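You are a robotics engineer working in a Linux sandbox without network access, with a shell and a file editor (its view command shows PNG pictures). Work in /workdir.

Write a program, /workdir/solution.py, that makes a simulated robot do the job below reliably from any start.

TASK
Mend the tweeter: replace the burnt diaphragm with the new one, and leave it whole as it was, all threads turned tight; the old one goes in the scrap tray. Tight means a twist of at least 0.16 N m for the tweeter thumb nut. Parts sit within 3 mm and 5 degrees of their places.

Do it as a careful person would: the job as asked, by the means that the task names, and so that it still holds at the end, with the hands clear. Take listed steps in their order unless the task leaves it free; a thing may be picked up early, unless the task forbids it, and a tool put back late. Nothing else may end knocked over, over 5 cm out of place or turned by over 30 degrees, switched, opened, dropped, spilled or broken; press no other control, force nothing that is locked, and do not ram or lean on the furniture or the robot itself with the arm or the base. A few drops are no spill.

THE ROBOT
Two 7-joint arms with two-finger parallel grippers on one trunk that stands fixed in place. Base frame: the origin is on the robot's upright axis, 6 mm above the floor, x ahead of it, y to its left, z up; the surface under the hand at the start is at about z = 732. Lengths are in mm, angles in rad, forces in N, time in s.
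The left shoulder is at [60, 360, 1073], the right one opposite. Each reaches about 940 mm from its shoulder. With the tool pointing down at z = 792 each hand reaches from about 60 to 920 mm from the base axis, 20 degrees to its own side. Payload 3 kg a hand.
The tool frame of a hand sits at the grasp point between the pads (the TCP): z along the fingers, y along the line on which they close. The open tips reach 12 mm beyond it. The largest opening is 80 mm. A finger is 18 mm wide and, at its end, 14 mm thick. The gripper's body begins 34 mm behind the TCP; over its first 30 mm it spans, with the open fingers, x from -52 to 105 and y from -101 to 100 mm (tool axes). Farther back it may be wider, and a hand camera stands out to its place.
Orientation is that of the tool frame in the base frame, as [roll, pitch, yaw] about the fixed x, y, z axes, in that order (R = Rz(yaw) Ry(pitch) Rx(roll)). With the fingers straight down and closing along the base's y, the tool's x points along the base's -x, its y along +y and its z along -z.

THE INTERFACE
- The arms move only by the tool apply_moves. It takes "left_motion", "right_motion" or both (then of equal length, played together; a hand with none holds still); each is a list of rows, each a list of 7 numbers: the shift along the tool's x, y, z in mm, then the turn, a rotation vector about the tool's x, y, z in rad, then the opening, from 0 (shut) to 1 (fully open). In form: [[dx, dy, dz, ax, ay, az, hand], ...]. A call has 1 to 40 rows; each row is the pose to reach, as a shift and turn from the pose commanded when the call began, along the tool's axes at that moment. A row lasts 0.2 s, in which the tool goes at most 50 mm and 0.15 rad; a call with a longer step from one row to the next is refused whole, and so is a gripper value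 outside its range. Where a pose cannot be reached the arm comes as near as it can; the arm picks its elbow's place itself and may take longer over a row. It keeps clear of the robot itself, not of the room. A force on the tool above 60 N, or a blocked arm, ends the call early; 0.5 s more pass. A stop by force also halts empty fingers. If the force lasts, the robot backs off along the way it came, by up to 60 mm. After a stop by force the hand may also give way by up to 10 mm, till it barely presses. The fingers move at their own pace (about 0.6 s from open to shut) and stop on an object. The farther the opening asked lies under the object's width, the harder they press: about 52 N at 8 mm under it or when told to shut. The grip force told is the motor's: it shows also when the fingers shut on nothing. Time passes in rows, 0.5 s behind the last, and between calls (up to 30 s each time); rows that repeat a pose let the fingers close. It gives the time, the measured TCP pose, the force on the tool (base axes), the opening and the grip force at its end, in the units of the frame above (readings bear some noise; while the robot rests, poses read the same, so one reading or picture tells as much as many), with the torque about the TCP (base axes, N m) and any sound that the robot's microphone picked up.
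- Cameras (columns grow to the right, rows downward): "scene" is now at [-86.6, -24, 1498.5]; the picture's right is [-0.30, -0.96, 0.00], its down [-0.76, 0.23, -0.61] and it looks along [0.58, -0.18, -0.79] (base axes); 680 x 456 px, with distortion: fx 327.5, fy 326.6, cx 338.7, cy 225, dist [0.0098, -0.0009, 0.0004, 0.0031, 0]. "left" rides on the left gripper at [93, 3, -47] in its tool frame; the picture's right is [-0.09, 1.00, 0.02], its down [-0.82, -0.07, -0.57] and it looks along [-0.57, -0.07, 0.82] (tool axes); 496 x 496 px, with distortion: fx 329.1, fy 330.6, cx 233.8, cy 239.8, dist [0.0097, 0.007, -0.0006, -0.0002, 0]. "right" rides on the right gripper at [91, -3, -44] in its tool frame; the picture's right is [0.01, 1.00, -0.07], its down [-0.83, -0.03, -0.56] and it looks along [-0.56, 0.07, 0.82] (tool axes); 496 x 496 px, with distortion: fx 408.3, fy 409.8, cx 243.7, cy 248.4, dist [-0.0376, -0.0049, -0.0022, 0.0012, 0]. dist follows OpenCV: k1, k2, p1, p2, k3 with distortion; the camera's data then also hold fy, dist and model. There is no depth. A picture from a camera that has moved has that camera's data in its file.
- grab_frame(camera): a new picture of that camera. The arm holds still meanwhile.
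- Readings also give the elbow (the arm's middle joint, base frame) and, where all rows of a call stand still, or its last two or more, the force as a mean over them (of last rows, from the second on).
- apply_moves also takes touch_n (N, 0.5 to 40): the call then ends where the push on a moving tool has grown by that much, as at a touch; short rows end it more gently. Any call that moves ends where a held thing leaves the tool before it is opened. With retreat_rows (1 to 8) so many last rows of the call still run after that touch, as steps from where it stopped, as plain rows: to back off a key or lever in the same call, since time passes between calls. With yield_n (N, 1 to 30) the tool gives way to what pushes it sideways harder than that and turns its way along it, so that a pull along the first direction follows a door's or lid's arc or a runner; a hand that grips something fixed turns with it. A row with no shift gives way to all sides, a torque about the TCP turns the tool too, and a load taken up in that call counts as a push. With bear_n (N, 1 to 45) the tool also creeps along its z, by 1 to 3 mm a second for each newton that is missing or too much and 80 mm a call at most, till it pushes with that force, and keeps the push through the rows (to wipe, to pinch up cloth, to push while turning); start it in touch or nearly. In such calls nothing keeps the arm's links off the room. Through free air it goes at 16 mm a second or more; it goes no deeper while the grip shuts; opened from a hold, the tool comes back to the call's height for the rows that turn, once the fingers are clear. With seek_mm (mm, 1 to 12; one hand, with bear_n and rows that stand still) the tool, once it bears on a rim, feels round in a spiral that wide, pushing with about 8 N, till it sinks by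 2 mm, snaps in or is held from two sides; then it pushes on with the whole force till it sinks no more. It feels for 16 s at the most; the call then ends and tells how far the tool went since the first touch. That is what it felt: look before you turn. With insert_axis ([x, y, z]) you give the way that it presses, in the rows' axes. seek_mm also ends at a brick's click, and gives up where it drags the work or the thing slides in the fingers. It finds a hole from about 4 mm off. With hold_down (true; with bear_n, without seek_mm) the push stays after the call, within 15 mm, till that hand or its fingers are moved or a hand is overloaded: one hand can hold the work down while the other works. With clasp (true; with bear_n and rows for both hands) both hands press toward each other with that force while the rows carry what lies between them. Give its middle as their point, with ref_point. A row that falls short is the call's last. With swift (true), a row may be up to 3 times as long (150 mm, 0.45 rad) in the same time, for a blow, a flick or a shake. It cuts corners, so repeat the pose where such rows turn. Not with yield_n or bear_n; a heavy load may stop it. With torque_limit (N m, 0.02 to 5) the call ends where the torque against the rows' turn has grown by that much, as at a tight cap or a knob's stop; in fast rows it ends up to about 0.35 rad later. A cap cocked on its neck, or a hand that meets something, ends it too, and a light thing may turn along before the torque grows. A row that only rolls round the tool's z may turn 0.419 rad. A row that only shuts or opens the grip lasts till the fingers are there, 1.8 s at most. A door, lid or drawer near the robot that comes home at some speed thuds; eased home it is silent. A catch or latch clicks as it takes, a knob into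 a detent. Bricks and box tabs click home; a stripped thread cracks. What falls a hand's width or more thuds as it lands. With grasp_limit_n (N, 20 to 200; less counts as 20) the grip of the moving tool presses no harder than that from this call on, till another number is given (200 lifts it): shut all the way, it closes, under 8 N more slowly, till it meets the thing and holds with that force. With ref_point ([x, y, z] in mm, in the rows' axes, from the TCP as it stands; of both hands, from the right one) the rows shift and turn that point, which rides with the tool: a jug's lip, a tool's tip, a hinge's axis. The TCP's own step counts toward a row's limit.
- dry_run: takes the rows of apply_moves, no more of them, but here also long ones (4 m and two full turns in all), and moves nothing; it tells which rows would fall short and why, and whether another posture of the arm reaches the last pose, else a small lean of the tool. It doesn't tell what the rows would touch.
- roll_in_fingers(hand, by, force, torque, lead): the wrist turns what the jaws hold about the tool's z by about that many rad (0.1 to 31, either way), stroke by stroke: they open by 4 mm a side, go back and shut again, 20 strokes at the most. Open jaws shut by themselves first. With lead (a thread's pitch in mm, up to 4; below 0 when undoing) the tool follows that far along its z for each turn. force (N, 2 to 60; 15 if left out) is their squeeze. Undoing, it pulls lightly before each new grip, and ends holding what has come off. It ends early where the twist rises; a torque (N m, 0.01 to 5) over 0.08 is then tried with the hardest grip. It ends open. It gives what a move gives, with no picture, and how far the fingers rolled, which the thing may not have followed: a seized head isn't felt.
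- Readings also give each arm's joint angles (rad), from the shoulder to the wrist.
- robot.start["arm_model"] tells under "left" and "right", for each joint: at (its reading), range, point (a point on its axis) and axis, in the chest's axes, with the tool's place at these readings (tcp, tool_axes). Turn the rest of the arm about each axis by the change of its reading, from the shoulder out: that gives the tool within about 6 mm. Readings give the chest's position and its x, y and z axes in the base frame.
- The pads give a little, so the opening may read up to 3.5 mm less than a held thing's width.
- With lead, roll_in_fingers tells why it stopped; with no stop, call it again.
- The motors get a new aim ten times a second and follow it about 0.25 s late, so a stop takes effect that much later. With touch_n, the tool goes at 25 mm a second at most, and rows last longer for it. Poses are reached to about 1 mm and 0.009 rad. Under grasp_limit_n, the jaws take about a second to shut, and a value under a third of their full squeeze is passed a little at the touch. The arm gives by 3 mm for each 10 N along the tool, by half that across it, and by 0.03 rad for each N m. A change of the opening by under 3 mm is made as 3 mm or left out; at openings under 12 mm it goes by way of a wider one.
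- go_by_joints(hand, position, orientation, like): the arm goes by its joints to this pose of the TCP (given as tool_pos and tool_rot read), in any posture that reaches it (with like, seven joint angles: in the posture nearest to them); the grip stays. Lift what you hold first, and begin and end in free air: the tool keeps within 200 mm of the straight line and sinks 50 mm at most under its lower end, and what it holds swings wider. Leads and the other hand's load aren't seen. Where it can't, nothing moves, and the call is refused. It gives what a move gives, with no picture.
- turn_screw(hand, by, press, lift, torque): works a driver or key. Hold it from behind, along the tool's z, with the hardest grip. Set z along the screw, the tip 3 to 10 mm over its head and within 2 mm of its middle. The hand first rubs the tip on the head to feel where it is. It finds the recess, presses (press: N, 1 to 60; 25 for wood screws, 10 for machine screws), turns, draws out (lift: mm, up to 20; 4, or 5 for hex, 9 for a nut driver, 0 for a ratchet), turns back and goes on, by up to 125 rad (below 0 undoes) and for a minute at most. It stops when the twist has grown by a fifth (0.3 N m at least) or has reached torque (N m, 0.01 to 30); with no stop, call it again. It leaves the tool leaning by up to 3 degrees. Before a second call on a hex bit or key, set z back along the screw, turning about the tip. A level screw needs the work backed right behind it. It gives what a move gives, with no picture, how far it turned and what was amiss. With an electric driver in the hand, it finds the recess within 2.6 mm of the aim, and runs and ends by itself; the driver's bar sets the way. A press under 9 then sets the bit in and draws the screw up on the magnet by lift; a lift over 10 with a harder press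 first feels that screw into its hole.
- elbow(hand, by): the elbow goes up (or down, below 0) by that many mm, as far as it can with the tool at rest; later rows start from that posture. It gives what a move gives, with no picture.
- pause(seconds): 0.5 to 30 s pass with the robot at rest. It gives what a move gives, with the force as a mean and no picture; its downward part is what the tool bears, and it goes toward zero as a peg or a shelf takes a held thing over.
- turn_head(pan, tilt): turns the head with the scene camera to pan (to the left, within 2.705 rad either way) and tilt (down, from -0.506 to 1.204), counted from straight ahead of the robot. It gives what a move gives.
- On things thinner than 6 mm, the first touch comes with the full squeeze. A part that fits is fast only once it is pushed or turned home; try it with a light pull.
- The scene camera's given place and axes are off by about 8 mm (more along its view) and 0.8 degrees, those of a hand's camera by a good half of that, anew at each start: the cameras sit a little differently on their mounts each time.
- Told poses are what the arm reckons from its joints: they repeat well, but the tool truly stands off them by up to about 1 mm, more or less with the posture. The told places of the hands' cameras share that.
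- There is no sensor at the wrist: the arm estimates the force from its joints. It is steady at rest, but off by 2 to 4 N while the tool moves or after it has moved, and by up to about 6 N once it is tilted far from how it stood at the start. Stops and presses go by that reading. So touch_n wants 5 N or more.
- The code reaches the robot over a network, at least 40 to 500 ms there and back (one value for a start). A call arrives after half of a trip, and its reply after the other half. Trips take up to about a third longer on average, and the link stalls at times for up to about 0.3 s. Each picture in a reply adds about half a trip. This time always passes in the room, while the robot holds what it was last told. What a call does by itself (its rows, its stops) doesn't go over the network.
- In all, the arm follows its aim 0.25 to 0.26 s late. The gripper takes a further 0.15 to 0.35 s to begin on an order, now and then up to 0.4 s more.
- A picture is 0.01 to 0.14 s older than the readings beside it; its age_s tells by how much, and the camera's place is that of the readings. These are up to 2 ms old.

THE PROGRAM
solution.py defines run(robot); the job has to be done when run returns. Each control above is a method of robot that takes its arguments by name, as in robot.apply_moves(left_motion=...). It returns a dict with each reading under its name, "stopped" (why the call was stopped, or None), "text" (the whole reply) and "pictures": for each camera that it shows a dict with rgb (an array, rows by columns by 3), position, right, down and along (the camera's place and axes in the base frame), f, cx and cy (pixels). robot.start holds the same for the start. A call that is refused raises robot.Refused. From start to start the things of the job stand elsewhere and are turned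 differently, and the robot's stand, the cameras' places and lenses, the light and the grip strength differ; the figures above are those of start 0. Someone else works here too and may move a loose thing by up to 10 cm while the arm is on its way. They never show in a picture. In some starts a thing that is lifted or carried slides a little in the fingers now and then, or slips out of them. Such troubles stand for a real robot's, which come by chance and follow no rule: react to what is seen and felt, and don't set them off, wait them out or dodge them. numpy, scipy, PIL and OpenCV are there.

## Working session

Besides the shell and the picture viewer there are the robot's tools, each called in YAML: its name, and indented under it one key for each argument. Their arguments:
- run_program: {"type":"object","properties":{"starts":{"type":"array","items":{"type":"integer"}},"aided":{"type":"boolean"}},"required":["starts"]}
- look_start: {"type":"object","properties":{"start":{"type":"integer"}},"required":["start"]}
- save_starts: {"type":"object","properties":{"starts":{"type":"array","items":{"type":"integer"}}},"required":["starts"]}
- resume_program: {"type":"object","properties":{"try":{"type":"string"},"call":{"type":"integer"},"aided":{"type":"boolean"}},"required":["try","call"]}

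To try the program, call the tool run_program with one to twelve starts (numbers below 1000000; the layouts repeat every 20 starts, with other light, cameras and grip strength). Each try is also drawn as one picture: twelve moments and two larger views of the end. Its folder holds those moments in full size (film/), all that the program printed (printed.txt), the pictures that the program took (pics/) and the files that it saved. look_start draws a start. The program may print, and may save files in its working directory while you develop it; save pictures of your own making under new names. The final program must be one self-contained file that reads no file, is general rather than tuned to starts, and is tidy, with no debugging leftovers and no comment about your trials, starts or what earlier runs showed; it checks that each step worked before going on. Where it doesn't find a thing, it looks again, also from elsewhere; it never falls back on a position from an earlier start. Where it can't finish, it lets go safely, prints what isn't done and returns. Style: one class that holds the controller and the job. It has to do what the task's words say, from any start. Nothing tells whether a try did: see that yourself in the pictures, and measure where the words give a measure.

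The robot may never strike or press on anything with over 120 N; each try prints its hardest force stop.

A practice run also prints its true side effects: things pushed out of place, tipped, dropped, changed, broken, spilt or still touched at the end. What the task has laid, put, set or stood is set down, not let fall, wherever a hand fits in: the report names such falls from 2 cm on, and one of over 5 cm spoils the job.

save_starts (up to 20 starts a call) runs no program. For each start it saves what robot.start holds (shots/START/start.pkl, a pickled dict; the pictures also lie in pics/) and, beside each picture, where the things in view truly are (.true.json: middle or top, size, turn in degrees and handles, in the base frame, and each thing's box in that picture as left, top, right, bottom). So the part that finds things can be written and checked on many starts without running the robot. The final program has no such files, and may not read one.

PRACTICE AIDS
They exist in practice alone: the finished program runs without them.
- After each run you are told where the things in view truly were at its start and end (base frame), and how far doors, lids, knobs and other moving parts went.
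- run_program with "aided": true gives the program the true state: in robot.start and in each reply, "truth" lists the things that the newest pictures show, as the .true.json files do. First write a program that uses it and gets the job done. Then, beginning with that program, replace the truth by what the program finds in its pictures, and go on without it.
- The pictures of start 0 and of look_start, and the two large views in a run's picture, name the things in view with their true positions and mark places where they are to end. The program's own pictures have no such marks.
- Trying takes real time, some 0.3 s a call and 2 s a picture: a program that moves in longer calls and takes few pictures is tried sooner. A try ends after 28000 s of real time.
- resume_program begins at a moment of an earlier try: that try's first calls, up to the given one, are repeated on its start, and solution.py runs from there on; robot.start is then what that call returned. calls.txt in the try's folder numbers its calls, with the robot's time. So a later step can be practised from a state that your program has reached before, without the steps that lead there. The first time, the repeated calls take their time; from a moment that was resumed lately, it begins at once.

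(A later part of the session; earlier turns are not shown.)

run_program:
  starts: [202,203,204,205,206,207,208,209,210,211,212,213]

```text
start 202: the program ran to its end; ended at 1246 s after 537 calls; force stops 0; side effects: none; picture: runs/044_start202/film.png
truly, at the start (base frame, mm): horn tweeter magnet middle [421.0, -80.0, 770.0], turned -41.0 degrees; throat cover middle [421.0, -80.0, 803.0], turned -41.0 degrees; new diaphragm middle [420.0, -264.0, 748.0], turned 72.0 degrees; tweeter thumb nut middle [384.0, -49.0, 801.0], turned -41.0 degrees; tweeter thumb nut middle [457.0, -112.0, 801.0], turned -41.0 degrees; burnt diaphragm middle [421.0, -80.0, 787.0], turned -41.0 degrees; scrap top [557.0, -255.0, 743.0], turned -130.0 degrees; scrap tray middle [557.0, -255.0, 750.0], turned -130.0 degrees; yellow plug middle [457.0, 272.0, 746.0], turned -156.0 degrees; level meter middle [613.0, 261.0, 766.0], turned -77.0 degrees
truly, at the end (base frame, mm): horn tweeter magnet middle [421.0, -78.0, 770.0], turned -38.0 degrees; throat cover middle [421.0, -78.0, 803.0], turned -38.0 degrees; new diaphragm middle [421.0, -78.0, 787.0], turned 169.0 degrees; tweeter thumb nut middle [383.0, -48.0, 801.0], turned -180.0 degrees; tweeter thumb nut middle [459.0, -108.0, 801.0], turned 153.0 degrees; burnt diaphragm middle [556.0, -256.0, 752.0], turned -172.0 degrees; scrap top [557.0, -255.0, 743.0], turned -130.0 degrees; scrap tray middle [557.0, -255.0, 750.0], turned -130.0 degrees; yellow patch lead middle [413.0, 359.0, 746.0]; green patch lead middle [425.0, 343.0, 743.0]; orange plug middle [432.0, 463.0, 747.0], turned -67.0 degrees; green plug middle [488.0, 403.0, 746.0], turned -47.0 degrees; green plug middle [504.0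, 399.0, 746.0], turned -47.0 degrees; yellow plug middle [498.0, 317.0, 747.0], turned -139.0 degrees; yellow plug middle [457.0, 272.0, 746.0], turned -156.0 degrees; leaflet middle [774.0, -47.0, 867.0], turned -79.0 degrees
The first nut is tight, at 0.37 N m.
The second nut is tight, at 0.36 N m.
The tweeter is mended.

start 203: the program ran to its end; ended at 1234 s after 581 calls; force stops 0; side effects: none; picture: runs/044_start203/film.png
truly, at the start (base frame, mm): horn tweeter magnet middle [384.0, -124.0, 767.0], turned -106.0 degrees; throat cover middle [384.0, -124.0, 796.0], turned -106.0 degrees; new diaphragm middle [541.0, -208.0, 749.0], turned 13.0 degrees; tweeter thumb nut middle [396.0, -84.0, 795.0], turned -163.0 degrees; tweeter thumb nut middle [373.0, -164.0, 795.0], turned 51.0 degrees; scrap top [519.0, -399.0, 745.0], turned 137.0 degrees; level meter middle [669.0, 57.0, 766.0], turned -62.0 degrees; scrap tray middle [519.0, -399.0, 752.0], turned 137.0 degrees; yellow plug middle [566.0, 82.0, 747.0], turned -64.0 degrees; yellow patch lead middle [463.0, 57.0, 744.0]; yellow plug middle [496.0, 149.0, 747.0], turned -28.0 degrees; leaflet middle [773.0, -300.0, 875.0], turned -107.0 degrees; green plug middle [580.0, 219.0, 747.0], turned -109.0 degrees; dummy load middle [679.0, 282.0, 766.0], turned -96.0 degrees; green plug middle [595.0, 296.0, 747.0], turned -82.0 degrees; green patch lead middle [498.0, 269.0, 744.0]
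truly, at the end (base frame, mm): horn tweeter magnet middle [381.0, -117.0, 767.0], turned -113.0 degrees; throat cover middle [381.0, -117.0, 796.0], turned -114.0 degrees; new diaphragm middle [382.0, -117.0, 782.0], turned 21.0 degrees; tweeter thumb nut middle [398.0, -79.0, 794.0], turned -133.0 degrees; tweeter thumb nut middle [365.0, -156.0, 794.0], turned 14.0 degrees; burnt diaphragm middle [516.0, -400.0, 753.0], turned -177.0 degrees; scrap top [519.0, -399.0, 745.0], turned 137.0 degrees; yellow patch lead middle [463.0, 57.0, 744.0]; yellow plug middle [566.0, 82.0, 747.0], turned -64.0 degrees; yellow plug middle [496.0, 149.0, 747.0], turned -28.0 degrees; blue plug middle [532.0, 471.0, 748.0], turned -71.0 degrees; orange plug middle [546.0, 313.0, 748.0], turned -57.0 degrees; green patch lead middle [498.0, 269.0, 744.0]; scrap tray middle [519.0, -399.0, 752.0], turned 137.0 degrees; level meter middle [669.0, 57.0, 766.0], turned -62.0 degrees; green plug middle [595.0, 296.0, 747.0], turned -82.0 degrees
Trying again, as the first nut slipped from the fingers.
The first nut is tight, at 0.40 N m.
The second nut is tight, at 0.28 N m.
The tweeter is mended.

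start 204: the program ran to its end; ended at 1096 s after 575 calls; force stops 0; side effects: none; picture: runs/044_start204/film.png
truly, at the start (base frame, mm): horn tweeter magnet middle [595.0, -81.0, 777.0], turned -163.0 degrees; throat cover middle [595.0, -81.0, 811.0], turned -163.0 degrees; new diaphragm middle [468.0, -440.0, 756.0], turned 157.0 degrees; tweeter thumb nut middle [642.0, -67.0, 810.0], turned -129.0 degrees; tweeter thumb nut middle [549.0, -95.0, 809.0], turned 116.0 degrees; scrap top [628.0, -260.0, 751.0], turned 138.0 degrees; yellow patch lead middle [469.0, 153.0, 750.0]; yellow plug middle [562.0, 155.0, 753.0], turned -81.0 degrees; scrap tray middle [628.0, -260.0, 758.0], turned 138.0 degrees; yellow plug middle [555.0, 195.0, 753.0], turned -78.0 degrees; green plug middle [560.0, 235.0, 753.0], turned -125.0 degrees; green patch lead middle [481.0, 298.0, 750.0]
truly, at the end (base frame, mm): horn tweeter magnet middle [603.0, -78.0, 777.0], turned -153.0 degrees; throat cover middle [604.0, -77.0, 811.0], turned -153.0 degrees; new diaphragm middle [604.0, -78.0, 794.0], turned -101.0 degrees; tweeter thumb nut middle [647.0, -56.0, 808.0], turned 139.0 degrees; tweeter thumb nut middle [560.0, -101.0, 808.0], turned -163.0 degrees; burnt diaphragm middle [628.0, -259.0, 759.0], turned -87.0 degrees; scrap top [628.0, -260.0, 751.0], turned 138.0 degrees; level meter middle [715.0, 95.0, 773.0], turned -99.0 degrees; scrap tray middle [628.0, -260.0, 758.0], turned 138.0 degrees; leaflet middle [852.0, -206.0, 885.0], turned -101.0 degrees; yellow plug middle [562.0, 155.0, 753.0], turned -81.0 degrees; yellow patch lead middle [469.0, 153.0, 750.0]; yellow plug middle [555.0, 195.0, 753.0], turned -78.0 degrees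; green patch lead middle [481.0, 298.0, 750.0]; orange plug middle [590.0, 371.0, 754.0], turned -97.0 degrees; green plug middle [572.0, 298.0, 753.0], turned -107.0 degrees
Trying again, as the fingers did not get hold of the first nut.
Trying again, as the first nut is no longer where it was.
The first nut is tight, at 0.54 N m.
The second nut is tight, at 0.47 N m.
The tweeter is mended.

start 205: the program ran to its end; ended at 1029 s after 581 calls; force stops 0; side effects: none; picture: runs/044_start205/film.png
truly, at the start (base frame, mm): horn tweeter magnet middle [566.0, -134.0, 771.0], turned -122.0 degrees; throat cover middle [566.0, -134.0, 800.0], turned -122.0 degrees; new diaphragm middle [405.0, -353.0, 752.0], turned 105.0 degrees; tweeter thumb nut middle [589.0, -97.0, 798.0], turned -122.0 degrees; tweeter thumb nut middle [544.0, -170.0, 798.0], turned -122.0 degrees; scrap top [581.0, -300.0, 748.0], turned -82.0 degrees; yellow plug middle [494.0, 145.0, 751.0], turned -80.0 degrees; yellow patch lead middle [390.0, 166.0, 747.0]; scrap tray middle [581.0, -300.0, 756.0], turned -82.0 degrees; yellow plug middle [461.0, 248.0, 751.0], turned -57.0 degrees; level meter middle [670.0, 210.0, 772.0], turned -79.0 degrees; green plug middle [473.0, 300.0, 751.0], turned -96.0 degrees; green plug middle [489.0, 334.0, 751.0], turned -115.0 degrees; green patch lead middle [400.0, 348.0, 748.0]; dummy load middle [625.0, 386.0, 772.0], turned -87.0 degrees; orange plug middle [471.0, 408.0, 752.0], turned -79.0 degrees
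truly, at the end (base frame, mm): horn tweeter magnet middle [580.0, -133.0, 771.0], turned -128.0 degrees; throat cover middle [580.0, -133.0, 800.0], turned -128.0 degrees; new diaphragm middle [580.0, -133.0, 786.0], turned 108.0 degrees; tweeter thumb nut middle [606.0, -100.0, 798.0], turned 107.0 degrees; tweeter thumb nut middle [553.0, -167.0, 798.0], turned 138.0 degrees; burnt diaphragm middle [585.0, -300.0, 756.0], turned -126.0 degrees; scrap top [581.0, -300.0, 748.0], turned -82.0 degrees; scrap tray middle [581.0, -300.0, 756.0], turned -82.0 degrees; leaflet middle [850.0, -90.0, 877.0], turned -79.0 degrees; green patch lead middle [400.0, 348.0, 748.0]; orange plug middle [471.0, 408.0, 752.0], turned -79.0 degrees; green plug middle [489.0, 334.0, 751.0], turned -115.0 degrees; green plug middle [473.0, 300.0, 751.0], turned -96.0 degrees; yellow plug middle [494.0, 145.0, 751.0], turned -80.0 degrees; yellow plug middle [461.0, 248.0, 751.0], turned -57.0 degrees; blue plug middle [463.0, 549.0, 752.0], turned -76.0 degrees
The first nut is tight, at 0.47 N m.
The second nut is tight, at 0.39 N m.
The tweeter is mended.

start 206: the program ran to its end; ended at 969 s after 509 calls; force stops 0; side effects: none; picture: runs/044_start206/film.png
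truly, at the start (base frame, mm): horn tweeter magnet middle [600.0, 12.0, 771.0], turned -26.0 degrees; throat cover middle [600.0, 12.0, 804.0], turned -26.0 degrees; new diaphragm middle [518.0, -257.0, 749.0], turned 51.0 degrees; tweeter thumb nut middle [556.0, 33.0, 803.0], turned 169.0 degrees; tweeter thumb nut middle [644.0, -9.0, 803.0], turned -100.0 degrees; burnt diaphragm middle [600.0, 12.0, 788.0], turned -26.0 degrees; scrap top [638.0, -224.0, 745.0], turned 121.0 degrees; yellow plug middle [586.0, 156.0, 747.0], turned -133.0 degrees; yellow plug middle [615.0, 235.0, 747.0], turned -123.0 degrees; level meter middle [715.0, 208.0, 765.0], turned -60.0 degrees; yellow patch lead middle [524.0, 244.0, 744.0]; green patch lead middle [536.0, 309.0, 746.0]; green plug middle [630.0, 319.0, 747.0], turned -54.0 degrees; green plug middle [593.0, 396.0, 747.0], turned -48.0 degrees; orange plug middle [578.0, 414.0, 748.0], turned -57.0 degrees; dummy load middle [717.0, 399.0, 765.0], turned -89.0 degrees
truly, at the end (base frame, mm): horn tweeter magnet middle [600.0, 14.0, 771.0], turned -27.0 degrees; throat cover middle [600.0, 14.0, 804.0], turned -28.0 degrees; new diaphragm middle [601.0, 14.0, 788.0], turned 144.0 degrees; tweeter thumb nut middle [557.0, 36.0, 802.0], turned 171.0 degrees; tweeter thumb nut middle [643.0, -8.0, 802.0], turned -102.0 degrees; burnt diaphragm middle [636.0, -224.0, 753.0], turned -102.0 degrees; scrap top [638.0, -224.0, 745.0], turned 121.0 degrees; yellow plug middle [586.0, 156.0, 747.0], turned -133.0 degrees; level meter middle [715.0, 208.0, 765.0], turned -60.0 degrees; yellow plug middle [615.0, 235.0, 747.0], turned -123.0 degrees; scrap tray middle [638.0, -224.0, 752.0], turned 121.0 degrees;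 yellow patch lead middle [524.0, 244.0, 744.0]; green patch lead middle [536.0, 309.0, 746.0]; green plug middle [630.0, 319.0, 747.0], turned -54.0 degrees; orange plug middle [578.0, 414.0, 748.0], turned -57.0 degrees; green plug middle [593.0, 396.0, 747.0], turned -48.0 degrees
The first nut is tight, at 0.29 N m.
The second nut is tight, at 0.34 N m.
The tweeter is mended.

start 207: the program ran to its end; ended at 958 s after 541 calls; force stops 0; side effects: none; picture: runs/044_start207/film.png
truly, at the start (base frame, mm): horn tweeter magnet middle [523.0, -145.0, 771.0], turned -123.0 degrees; throat cover middle [523.0, -145.0, 800.0], turned -123.0 degrees; new diaphragm middle [687.0, -74.0, 752.0], turned 129.0 degrees; tweeter thumb nut middle [546.0, -109.0, 798.0], turned -123.0 degrees; tweeter thumb nut middle [500.0, -180.0, 798.0], turned 51.0 degrees; burnt diaphragm middle [523.0, -145.0, 786.0], turned -123.0 degrees; scrap top [708.0, -278.0, 748.0], turned -145.0 degrees; yellow patch lead middle [524.0, 133.0, 748.0]; yellow plug middle [588.0, 184.0, 752.0], turned -39.0 degrees; yellow plug middle [618.0, 160.0, 751.0], turned -77.0 degrees; green patch lead middle [529.0, 269.0, 748.0]; green plug middle [617.0, 244.0, 751.0], turned -89.0 degrees; green plug middle [624.0, 270.0, 751.0], turned -102.0 degrees; level meter middle [777.0, 151.0, 771.0], turned -68.0 degrees; orange plug middle [580.0, 370.0, 752.0], turned -66.0 degrees; scrap tray middle [708.0, -278.0, 755.0], turned -145.0 degrees
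truly, at the end (base frame, mm): horn tweeter magnet middle [527.0, -139.0, 771.0], turned -128.0 degrees; throat cover middle [527.0, -139.0, 800.0], turned -128.0 degrees; new diaphragm middle [527.0, -139.0, 786.0], turned 166.0 degrees; tweeter thumb nut middle [552.0, -106.0, 798.0], turned -109.0 degrees; tweeter thumb nut middle [501.0, -173.0, 798.0], turned 86.0 degrees; burnt diaphragm middle [712.0, -279.0, 756.0], turned -100.0 degrees; scrap top [708.0, -278.0, 748.0], turned -145.0 degrees; scrap tray middle [708.0, -278.0, 755.0], turned -145.0 degrees; yellow patch lead middle [524.0, 133.0, 748.0]; orange plug middle [580.0, 370.0, 752.0], turned -66.0 degrees; yellow plug middle [618.0, 160.0, 751.0], turned -77.0 degrees; green patch lead middle [529.0, 269.0, 748.0]; yellow plug middle [588.0, 184.0, 752.0], turned -39.0 degrees; blue plug middle [576.0, 525.0, 752.0], turned -57.0 degrees; green plug middle [624.0, 270.0, 751.0], turned -102.0 degrees; green plug middle [617.0, 244.0, 751.0], turned -89.0 degrees
The first nut is tight, at 0.38 N m.
The second nut is tight, at 0.42 N m.
The tweeter is mended.

start 208: the program ran to its end; ended at 1326 s after 742 calls; force stops 0; side effects: none; picture: runs/044_start208/film.png
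truly, at the start (base frame, mm): horn tweeter magnet middle [654.0, 18.0, 771.0], turned -72.0 degrees; throat cover middle [654.0, 18.0, 802.0], turned -72.0 degrees; new diaphragm middle [455.0, -117.0, 750.0], turned -149.0 degrees; tweeter thumb nut middle [640.0, 61.0, 801.0], turned 71.0 degrees; tweeter thumb nut middle [668.0, -26.0, 800.0], turned -72.0 degrees; scrap top [638.0, -161.0, 746.0], turned 176.0 degrees; yellow plug middle [571.0, 250.0, 749.0], turned -85.0 degrees; yellow plug middle [553.0, 287.0, 749.0], turned -95.0 degrees; yellow patch lead middle [469.0, 260.0, 745.0]; green plug middle [557.0, 319.0, 749.0], turned -97.0 degrees; level meter middle [749.0, 236.0, 770.0], turned -89.0 degrees; green patch lead middle [457.0, 352.0, 745.0]; green plug middle [545.0, 392.0, 749.0], turned -86.0 degrees; scrap tray middle [638.0, -161.0, 753.0], turned 176.0 degrees; dummy load middle [696.0, 429.0, 770.0], turned -88.0 degrees; orange plug middle [568.0, 444.0, 750.0], turned -93.0 degrees
truly, at the end (base frame, mm): horn tweeter magnet middle [653.0, 18.0, 771.0], turned -72.0 degrees; throat cover middle [654.0, 17.0, 802.0], turned -73.0 degrees; new diaphragm middle [653.0, 18.0, 787.0], turned -117.0 degrees; tweeter thumb nut middle [639.0, 61.0, 800.0], turned -97.0 degrees; tweeter thumb nut middle [667.0, -26.0, 800.0], turned 124.0 degrees; burnt diaphragm middle [636.0, -163.0, 754.0], turned -140.0 degrees; scrap top [638.0, -161.0, 746.0], turned 176.0 degrees; scrap tray middle [638.0, -161.0, 753.0], turned 176.0 degrees; leaflet middle [861.0, -152.0, 885.0], turned -89.0 degrees; level meter middle [749.0, 236.0, 770.0], turned -89.0 degrees; yellow plug middle [571.0, 250.0, 749.0], turned -85.0 degrees; green patch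 lead middle [457.0, 352.0, 745.0]; yellow plug middle [553.0, 287.0, 749.0], turned -95.0 degrees; green plug middle [545.0, 392.0, 749.0], turned -86.0 degrees; yellow patch lead middle [469.0, 260.0, 745.0]; green plug middle [557.0, 319.0, 749.0], turned -97.0 degrees
Trying again, as the first nut slipped from the fingers.
The first nut is tight, at 0.23 N m.
The second nut is tight, at 0.24 N m.
The tweeter is mended.

start 209: the program ran to its end; ended at 1034 s after 485 calls; force stops 0; side effects: none; picture: runs/044_start209/film.png
truly, at the start (base frame, mm): horn tweeter magnet middle [428.0, -190.0, 759.0], turned -84.0 degrees; throat cover middle [428.0, -190.0, 790.0], turned -84.0 degrees; new diaphragm middle [521.0, -19.0, 738.0], turned -40.0 degrees; tweeter thumb nut middle [423.0, -145.0, 788.0], turned -84.0 degrees; tweeter thumb nut middle [433.0, -235.0, 789.0], turned -143.0 degrees; burnt diaphragm middle [428.0, -190.0, 775.0], turned -84.0 degrees; scrap top [579.0, -180.0, 734.0], turned 110.0 degrees; leaflet middle [811.0, -132.0, 869.0], turned -88.0 degrees; scrap tray middle [579.0, -180.0, 742.0], turned 110.0 degrees; level meter middle [636.0, 280.0, 757.0], turned -77.0 degrees; yellow plug middle [422.0, 249.0, 737.0], turned -151.0 degrees; yellow plug middle [511.0, 302.0, 737.0], turned -129.0 degrees; green plug middle [460.0, 322.0, 737.0], turned -102.0 degrees
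truly, at the end (base frame, mm): horn tweeter magnet middle [432.0, -191.0, 759.0], turned -78.0 degrees; throat cover middle [432.0, -190.0, 790.0], turned -78.0 degrees; new diaphragm middle [432.0, -190.0, 775.0], turned -13.0 degrees; tweeter thumb nut middle [423.0, -146.0, 788.0], turned -152.0 degrees; tweeter thumb nut middle [441.0, -236.0, 788.0], turned -155.0 degrees; burnt diaphragm middle [579.0, -177.0, 743.0], turned -115.0 degrees; scrap top [579.0, -180.0, 734.0], turned 110.0 degrees; scrap tray middle [579.0, -180.0, 742.0], turned 110.0 degrees; green plug middle [438.0, 389.0, 737.0], turned -87.0 degrees; yellow patch lead middle [402.0, 340.0, 735.0]; green patch lead middle [358.0, 356.0, 733.0]; orange plug middle [431.0, 460.0, 738.0], turned -61.0 degrees; green plug middle [460.0, 322.0, 737.0], turned -102.0 degrees; yellow plug middle [422.0, 249.0, 737.0], turned -151.0 degrees; yellow plug middle [511.0, 302.0, 737.0], turned -129.0 degrees; dummy load middle [573.0, 456.0, 757.0], turned -83.0 degrees
The first nut is tight, at 0.28 N m.
The second nut is tight, at 0.39 N m.
The tweeter is mended.

start 210: the program ran to its end; ended at 878 s after 489 calls; force stops 0; side effects: none; picture: runs/044_start210/film.png
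truly, at the start (base frame, mm): horn tweeter magnet middle [695.0, -64.0, 771.0], turned -113.0 degrees; throat cover middle [695.0, -64.0, 804.0], turned -113.0 degrees; new diaphragm middle [568.0, -108.0, 750.0], turned -10.0 degrees; tweeter thumb nut middle [714.0, -21.0, 802.0], turned 113.0 degrees; tweeter thumb nut middle [676.0, -108.0, 802.0], turned -113.0 degrees; scrap top [548.0, -376.0, 746.0], turned 116.0 degrees; yellow plug middle [616.0, 180.0, 749.0], turned -103.0 degrees; yellow patch lead middle [514.0, 226.0, 745.0]; yellow plug middle [598.0, 258.0, 749.0], turned -96.0 degrees; green plug middle [662.0, 312.0, 749.0], turned -91.0 degrees; green patch lead middle [568.0, 342.0, 745.0]; scrap tray middle [548.0, -376.0, 753.0], turned 116.0 degrees; level meter middle [801.0, 196.0, 770.0], turned -134.0 degrees; green plug middle [663.0, 368.0, 749.0], turned -91.0 degrees; orange plug middle [608.0, 427.0, 750.0], turned -78.0 degrees; dummy load middle [783.0, 401.0, 770.0], turned -91.0 degrees
truly, at the end (base frame, mm): horn tweeter magnet middle [693.0, -63.0, 771.0], turned -113.0 degrees; throat cover middle [692.0, -64.0, 804.0], turned -113.0 degrees; new diaphragm middle [693.0, -63.0, 788.0], turned 28.0 degrees; tweeter thumb nut middle [711.0, -20.0, 802.0], turned 118.0 degrees; tweeter thumb nut middle [675.0, -107.0, 802.0], turned 149.0 degrees; burnt diaphragm middle [548.0, -376.0, 754.0], turned 163.0 degrees; scrap top [549.0, -375.0, 746.0], turned 116.0 degrees; leaflet middle [958.0, -108.0, 882.0], turned -88.0 degrees; yellow plug middle [616.0, 180.0, 749.0], turned -103.0 degrees; level meter middle [801.0, 196.0, 770.0], turned -134.0 degrees; green patch lead middle [568.0, 342.0, 745.0]; yellow patch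 lead middle [514.0, 226.0, 745.0]; orange plug middle [608.0, 427.0, 750.0], turned -78.0 degrees; yellow plug middle [598.0, 258.0, 749.0], turned -96.0 degrees; scrap tray middle [549.0, -375.0, 753.0], turned 116.0 degrees; green plug middle [663.0, 368.0, 749.0], turned -91.0 degrees
The first nut is tight, at 0.36 N m.
The second nut is tight, at 0.36 N m.
The tweeter is mended.

start 211: the program ran to its end; ended at 1073 s after 556 calls; force stops 0; side effects: none; picture: runs/044_start211/film.png
truly, at the start (base frame, mm): horn tweeter magnet middle [572.0, -91.0, 775.0], turned -107.0 degrees; throat cover middle [572.0, -91.0, 807.0], turned -107.0 degrees; new diaphragm middle [452.0, -388.0, 755.0], turned -163.0 degrees; tweeter thumb nut middle [585.0, -47.0, 805.0], turned -107.0 degrees; tweeter thumb nut middle [559.0, -135.0, 805.0], turned -107.0 degrees; scrap top [638.0, -284.0, 751.0], turned -85.0 degrees; scrap tray middle [638.0, -284.0, 757.0], turned -85.0 degrees; yellow patch lead middle [506.0, 170.0, 750.0]; yellow plug middle [601.0, 105.0, 753.0], turned -113.0 degrees; green patch lead middle [483.0, 280.0, 750.0]; yellow plug middle [590.0, 219.0, 753.0], turned -96.0 degrees; level meter middle [695.0, 133.0, 773.0], turned -108.0 degrees; leaflet middle [864.0, -274.0, 889.0], turned -101.0 degrees
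truly, at the end (base frame, mm): horn tweeter magnet middle [571.0, -90.0, 775.0], turned -108.0 degrees; throat cover middle [571.0, -90.0, 807.0], turned -108.0 degrees; new diaphragm middle [571.0, -90.0, 791.0], turned -121.0 degrees; tweeter thumb nut middle [584.0, -46.0, 805.0], turned -81.0 degrees; tweeter thumb nut middle [557.0, -133.0, 805.0], turned 91.0 degrees; burnt diaphragm middle [636.0, -287.0, 759.0], turned -131.0 degrees; scrap top [638.0, -284.0, 751.0], turned -85.0 degrees; yellow plug middle [601.0, 105.0, 753.0], turned -113.0 degrees; scrap tray middle [638.0, -284.0, 757.0], turned -85.0 degrees; level meter middle [695.0, 133.0, 773.0], turned -108.0 degrees; yellow patch lead middle [506.0, 170.0, 750.0]; orange plug middle [530.0, 381.0, 754.0], turned -53.0 degrees; leaflet middle [864.0, -274.0, 889.0], turned -101.0 degrees; green patch lead middle [483.0, 280.0, 750.0]; blue plug middle [515.0, 486.0, 754.0], turned -86.0 degrees; green plug middle [547.0, 324.0, 753.0], turned -92.0 degrees
The first nut is tight, at 0.34 N m.
The second nut is tight, at 0.49 N m.
The tweeter is mended.

start 212: the program ran to its end; ended at 1092 s after 512 calls; force stops 0; side effects: none; picture: runs/044_start212/film.png
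truly, at the start (base frame, mm): horn tweeter magnet middle [526.0, -47.0, 763.0], turned -67.0 degrees; throat cover middle [526.0, -47.0, 794.0], turned -67.0 degrees; new diaphragm middle [382.0, -96.0, 743.0], turned -1.0 degrees; tweeter thumb nut middle [509.0, -6.0, 793.0], turned 130.0 degrees; tweeter thumb nut middle [543.0, -88.0, 792.0], turned 131.0 degrees; scrap top [543.0, -210.0, 739.0], turned -135.0 degrees; level meter middle [650.0, 224.0, 763.0], turned -123.0 degrees; yellow plug middle [471.0, 251.0, 742.0], turned -90.0 degrees; yellow plug middle [485.0, 303.0, 742.0], turned -94.0 degrees; green plug middle [486.0, 330.0, 742.0], turned -85.0 degrees; green plug middle [489.0, 354.0, 742.0], turned -101.0 degrees; dummy load middle [597.0, 432.0, 763.0], turned -85.0 degrees; scrap tray middle [543.0, -210.0, 746.0], turned -135.0 degrees; yellow patch lead middle [385.0, 283.0, 739.0]; green patch lead middle [395.0, 346.0, 739.0]; orange plug middle [473.0, 466.0, 743.0], turned -78.0 degrees
truly, at the end (base frame, mm): horn tweeter magnet middle [516.0, -35.0, 763.0], turned -58.0 degrees; throat cover middle [516.0, -35.0, 794.0], turned -58.0 degrees; new diaphragm middle [517.0, -35.0, 779.0], turned 46.0 degrees; tweeter thumb nut middle [493.0, 3.0, 792.0], turned -66.0 degrees; tweeter thumb nut middle [540.0, -72.0, 792.0], turned 114.0 degrees; burnt diaphragm middle [544.0, -215.0, 747.0], turned -92.0 degrees; scrap top [544.0, -210.0, 739.0], turned -135.0 degrees; scrap tray middle [544.0, -210.0, 746.0], turned -135.0 degrees; level meter middle [650.0, 224.0, 763.0], turned -123.0 degrees; green patch lead middle [395.0, 346.0, 739.0]; green plug middle [489.0, 354.0, 742.0], turned -101.0 degrees; leaflet middle [857.0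, -98.0, 878.0], turned -84.0 degrees; green plug middle [486.0, 330.0, 742.0], turned -85.0 degrees; orange plug middle [473.0, 466.0, 743.0], turned -78.0 degrees; yellow plug middle [471.0, 251.0, 742.0], turned -90.0 degrees; yellow patch lead middle [385.0, 283.0, 739.0]
The first nut is tight, at 0.38 N m.
The second nut is tight, at 0.35 N m.
The tweeter is mended.

start 213: the program ran to its end; ended at 1687 s after 878 calls; force stops 0; side effects: none; picture: runs/044_start213/film.png
truly, at the start (base frame, mm): horn tweeter magnet middle [539.0, -63.0, 759.0], turned -107.0 degrees; throat cover middle [539.0, -63.0, 788.0], turned -107.0 degrees; new diaphragm middle [586.0, -425.0, 740.0], turned 174.0 degrees; tweeter thumb nut middle [551.0, -22.0, 786.0], turned -107.0 degrees; tweeter thumb nut middle [527.0, -104.0, 786.0], turned -107.0 degrees; scrap top [689.0, -193.0, 736.0], turned -105.0 degrees; yellow plug middle [611.0, 151.0, 739.0], turned -87.0 degrees; yellow patch lead middle [516.0, 183.0, 735.0]; yellow plug middle [604.0, 233.0, 739.0], turned -82.0 degrees; level meter middle [729.0, 169.0, 758.0], turned -107.0 degrees; green plug middle [605.0, 281.0, 739.0], turned -91.0 degrees; green patch lead middle [514.0, 311.0, 735.0]; green plug middle [606.0, 337.0, 739.0], turned -91.0 degrees; orange plug middle [567.0, 399.0, 740.0], turned -65.0 degrees; dummy load middle [729.0, 370.0, 758.0], turned -91.0 degrees; scrap tray middle [689.0, -193.0, 743.0], turned -105.0 degrees
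truly, at the end (base frame, mm): horn tweeter magnet middle [542.0, -62.0, 759.0], turned -116.0 degrees; throat cover middle [543.0, -62.0, 788.0], turned -116.0 degrees; new diaphragm middle [543.0, -62.0, 774.0], turned -35.0 degrees; tweeter thumb nut middle [561.0, -24.0, 786.0], turned -99.0 degrees; tweeter thumb nut middle [523.0, -100.0, 786.0], turned -16.0 degrees; burnt diaphragm middle [688.0, -193.0, 744.0], turned -156.0 degrees; scrap top [689.0, -193.0, 736.0], turned -105.0 degrees; scrap tray middle [689.0, -193.0, 743.0], turned -105.0 degrees; yellow plug middle [611.0, 151.0, 739.0], turned -87.0 degrees; yellow patch lead middle [516.0, 183.0, 735.0]; level meter middle [729.0, 169.0, 758.0], turned -107.0 degrees; yellow plug middle [604.0, 233.0, 739.0], turned -82.0 degrees; green patch lead middle [514.0, 311.0, 735.0]; orange plug middle [567.0, 399.0, 740.0], turned -65.0 degrees; green plug middle [606.0, 337.0, 739.0], turned -91.0 degrees; green plug middle [605.0, 281.0, 739.0], turned -91.0 degrees
Trying again, as the first nut slipped from the fingers.
Trying again, as the first nut is no longer where it was.
Trying again, as the cover slipped from the fingers.
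Trying again, as the first nut slipped from the fingers.
Trying again, as the first nut slipped from the fingers.
Trying again, as the first nut slipped from the fingers.
The first nut is tight, at 0.29 N m.
The second nut is tight, at 0.35 N m.
The tweeter is mended.
```

View /workdir/runs/044_start213/film.png

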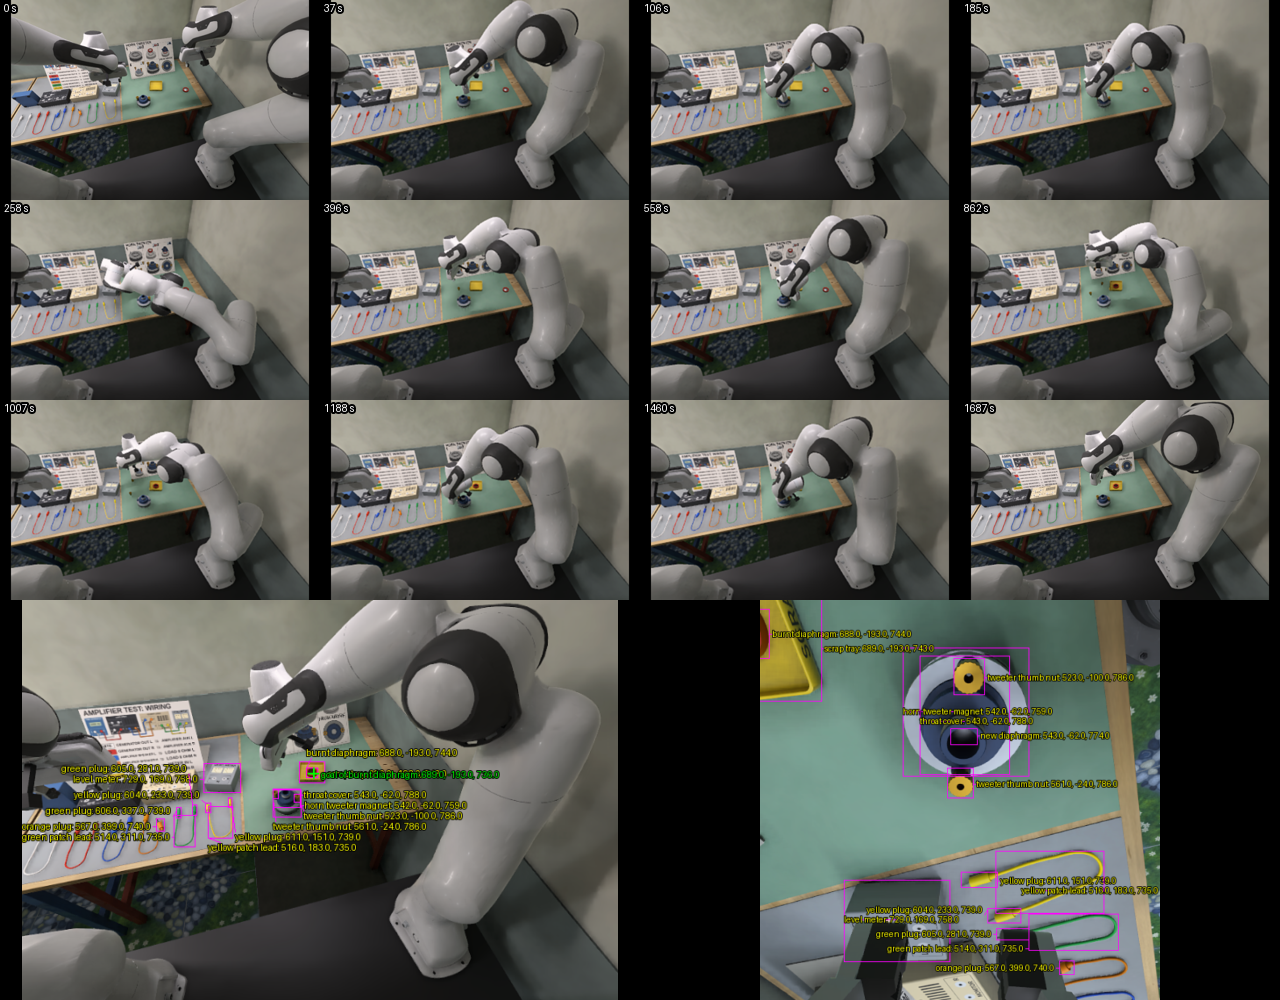

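```bash
cd /workdir && cmp solution.py runs/044_start213/solution.py && cmp solution.py runs/042_start190/solution.py && echo identical; grep -c "mended" runs/04[24]_*/printed.txt | grep -c ":1"; grep "Trying\|Gave" runs/04[24]_*/printed.txt; python dev/lint.py | grep -v "unused local"; cmp solution.py dev/final_042.py && echo still-final; tail -3 solution.py
```

```text
identical
24
runs/042_start191/printed.txt:Trying again, as the cover is no longer where it was.
runs/042_start197/printed.txt:Trying again, as the cover is no longer where it was.
runs/042_start198/printed.txt:Trying again, as the second nut is no longer where it was.
runs/044_start203/printed.txt:Trying again, as the first nut slipped from the fingers.
runs/044_start204/printed.txt:Trying again, as the fingers did not get hold of the first nut.
runs/044_start204/printed.txt:Trying again, as the first nut is no longer where it was.
runs/044_start208/printed.txt:Trying again, as the first nut slipped from the fingers.
runs/044_start213/printed.txt:Trying again, as the first nut slipped from the fingers.
runs/044_start213/printed.txt:Trying again, as the first nut is no longer where it was.
runs/044_start213/printed.txt:Trying again, as the cover slipped from the fingers.
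runs/044_start213/printed.txt:Trying again, as the first nut slipped from the fingers.
runs/044_start213/printed.txt:Trying again, as the first nut slipped from the fingers.
runs/044_start213/printed.txt:Trying again, as the first nut slipped from the fingers.
unused globals {'run'}
unknown self. set() unused methods {'__init__', 'run'}
long []
still-final

def run(robot):
    TweeterRepair(robot).run()
```

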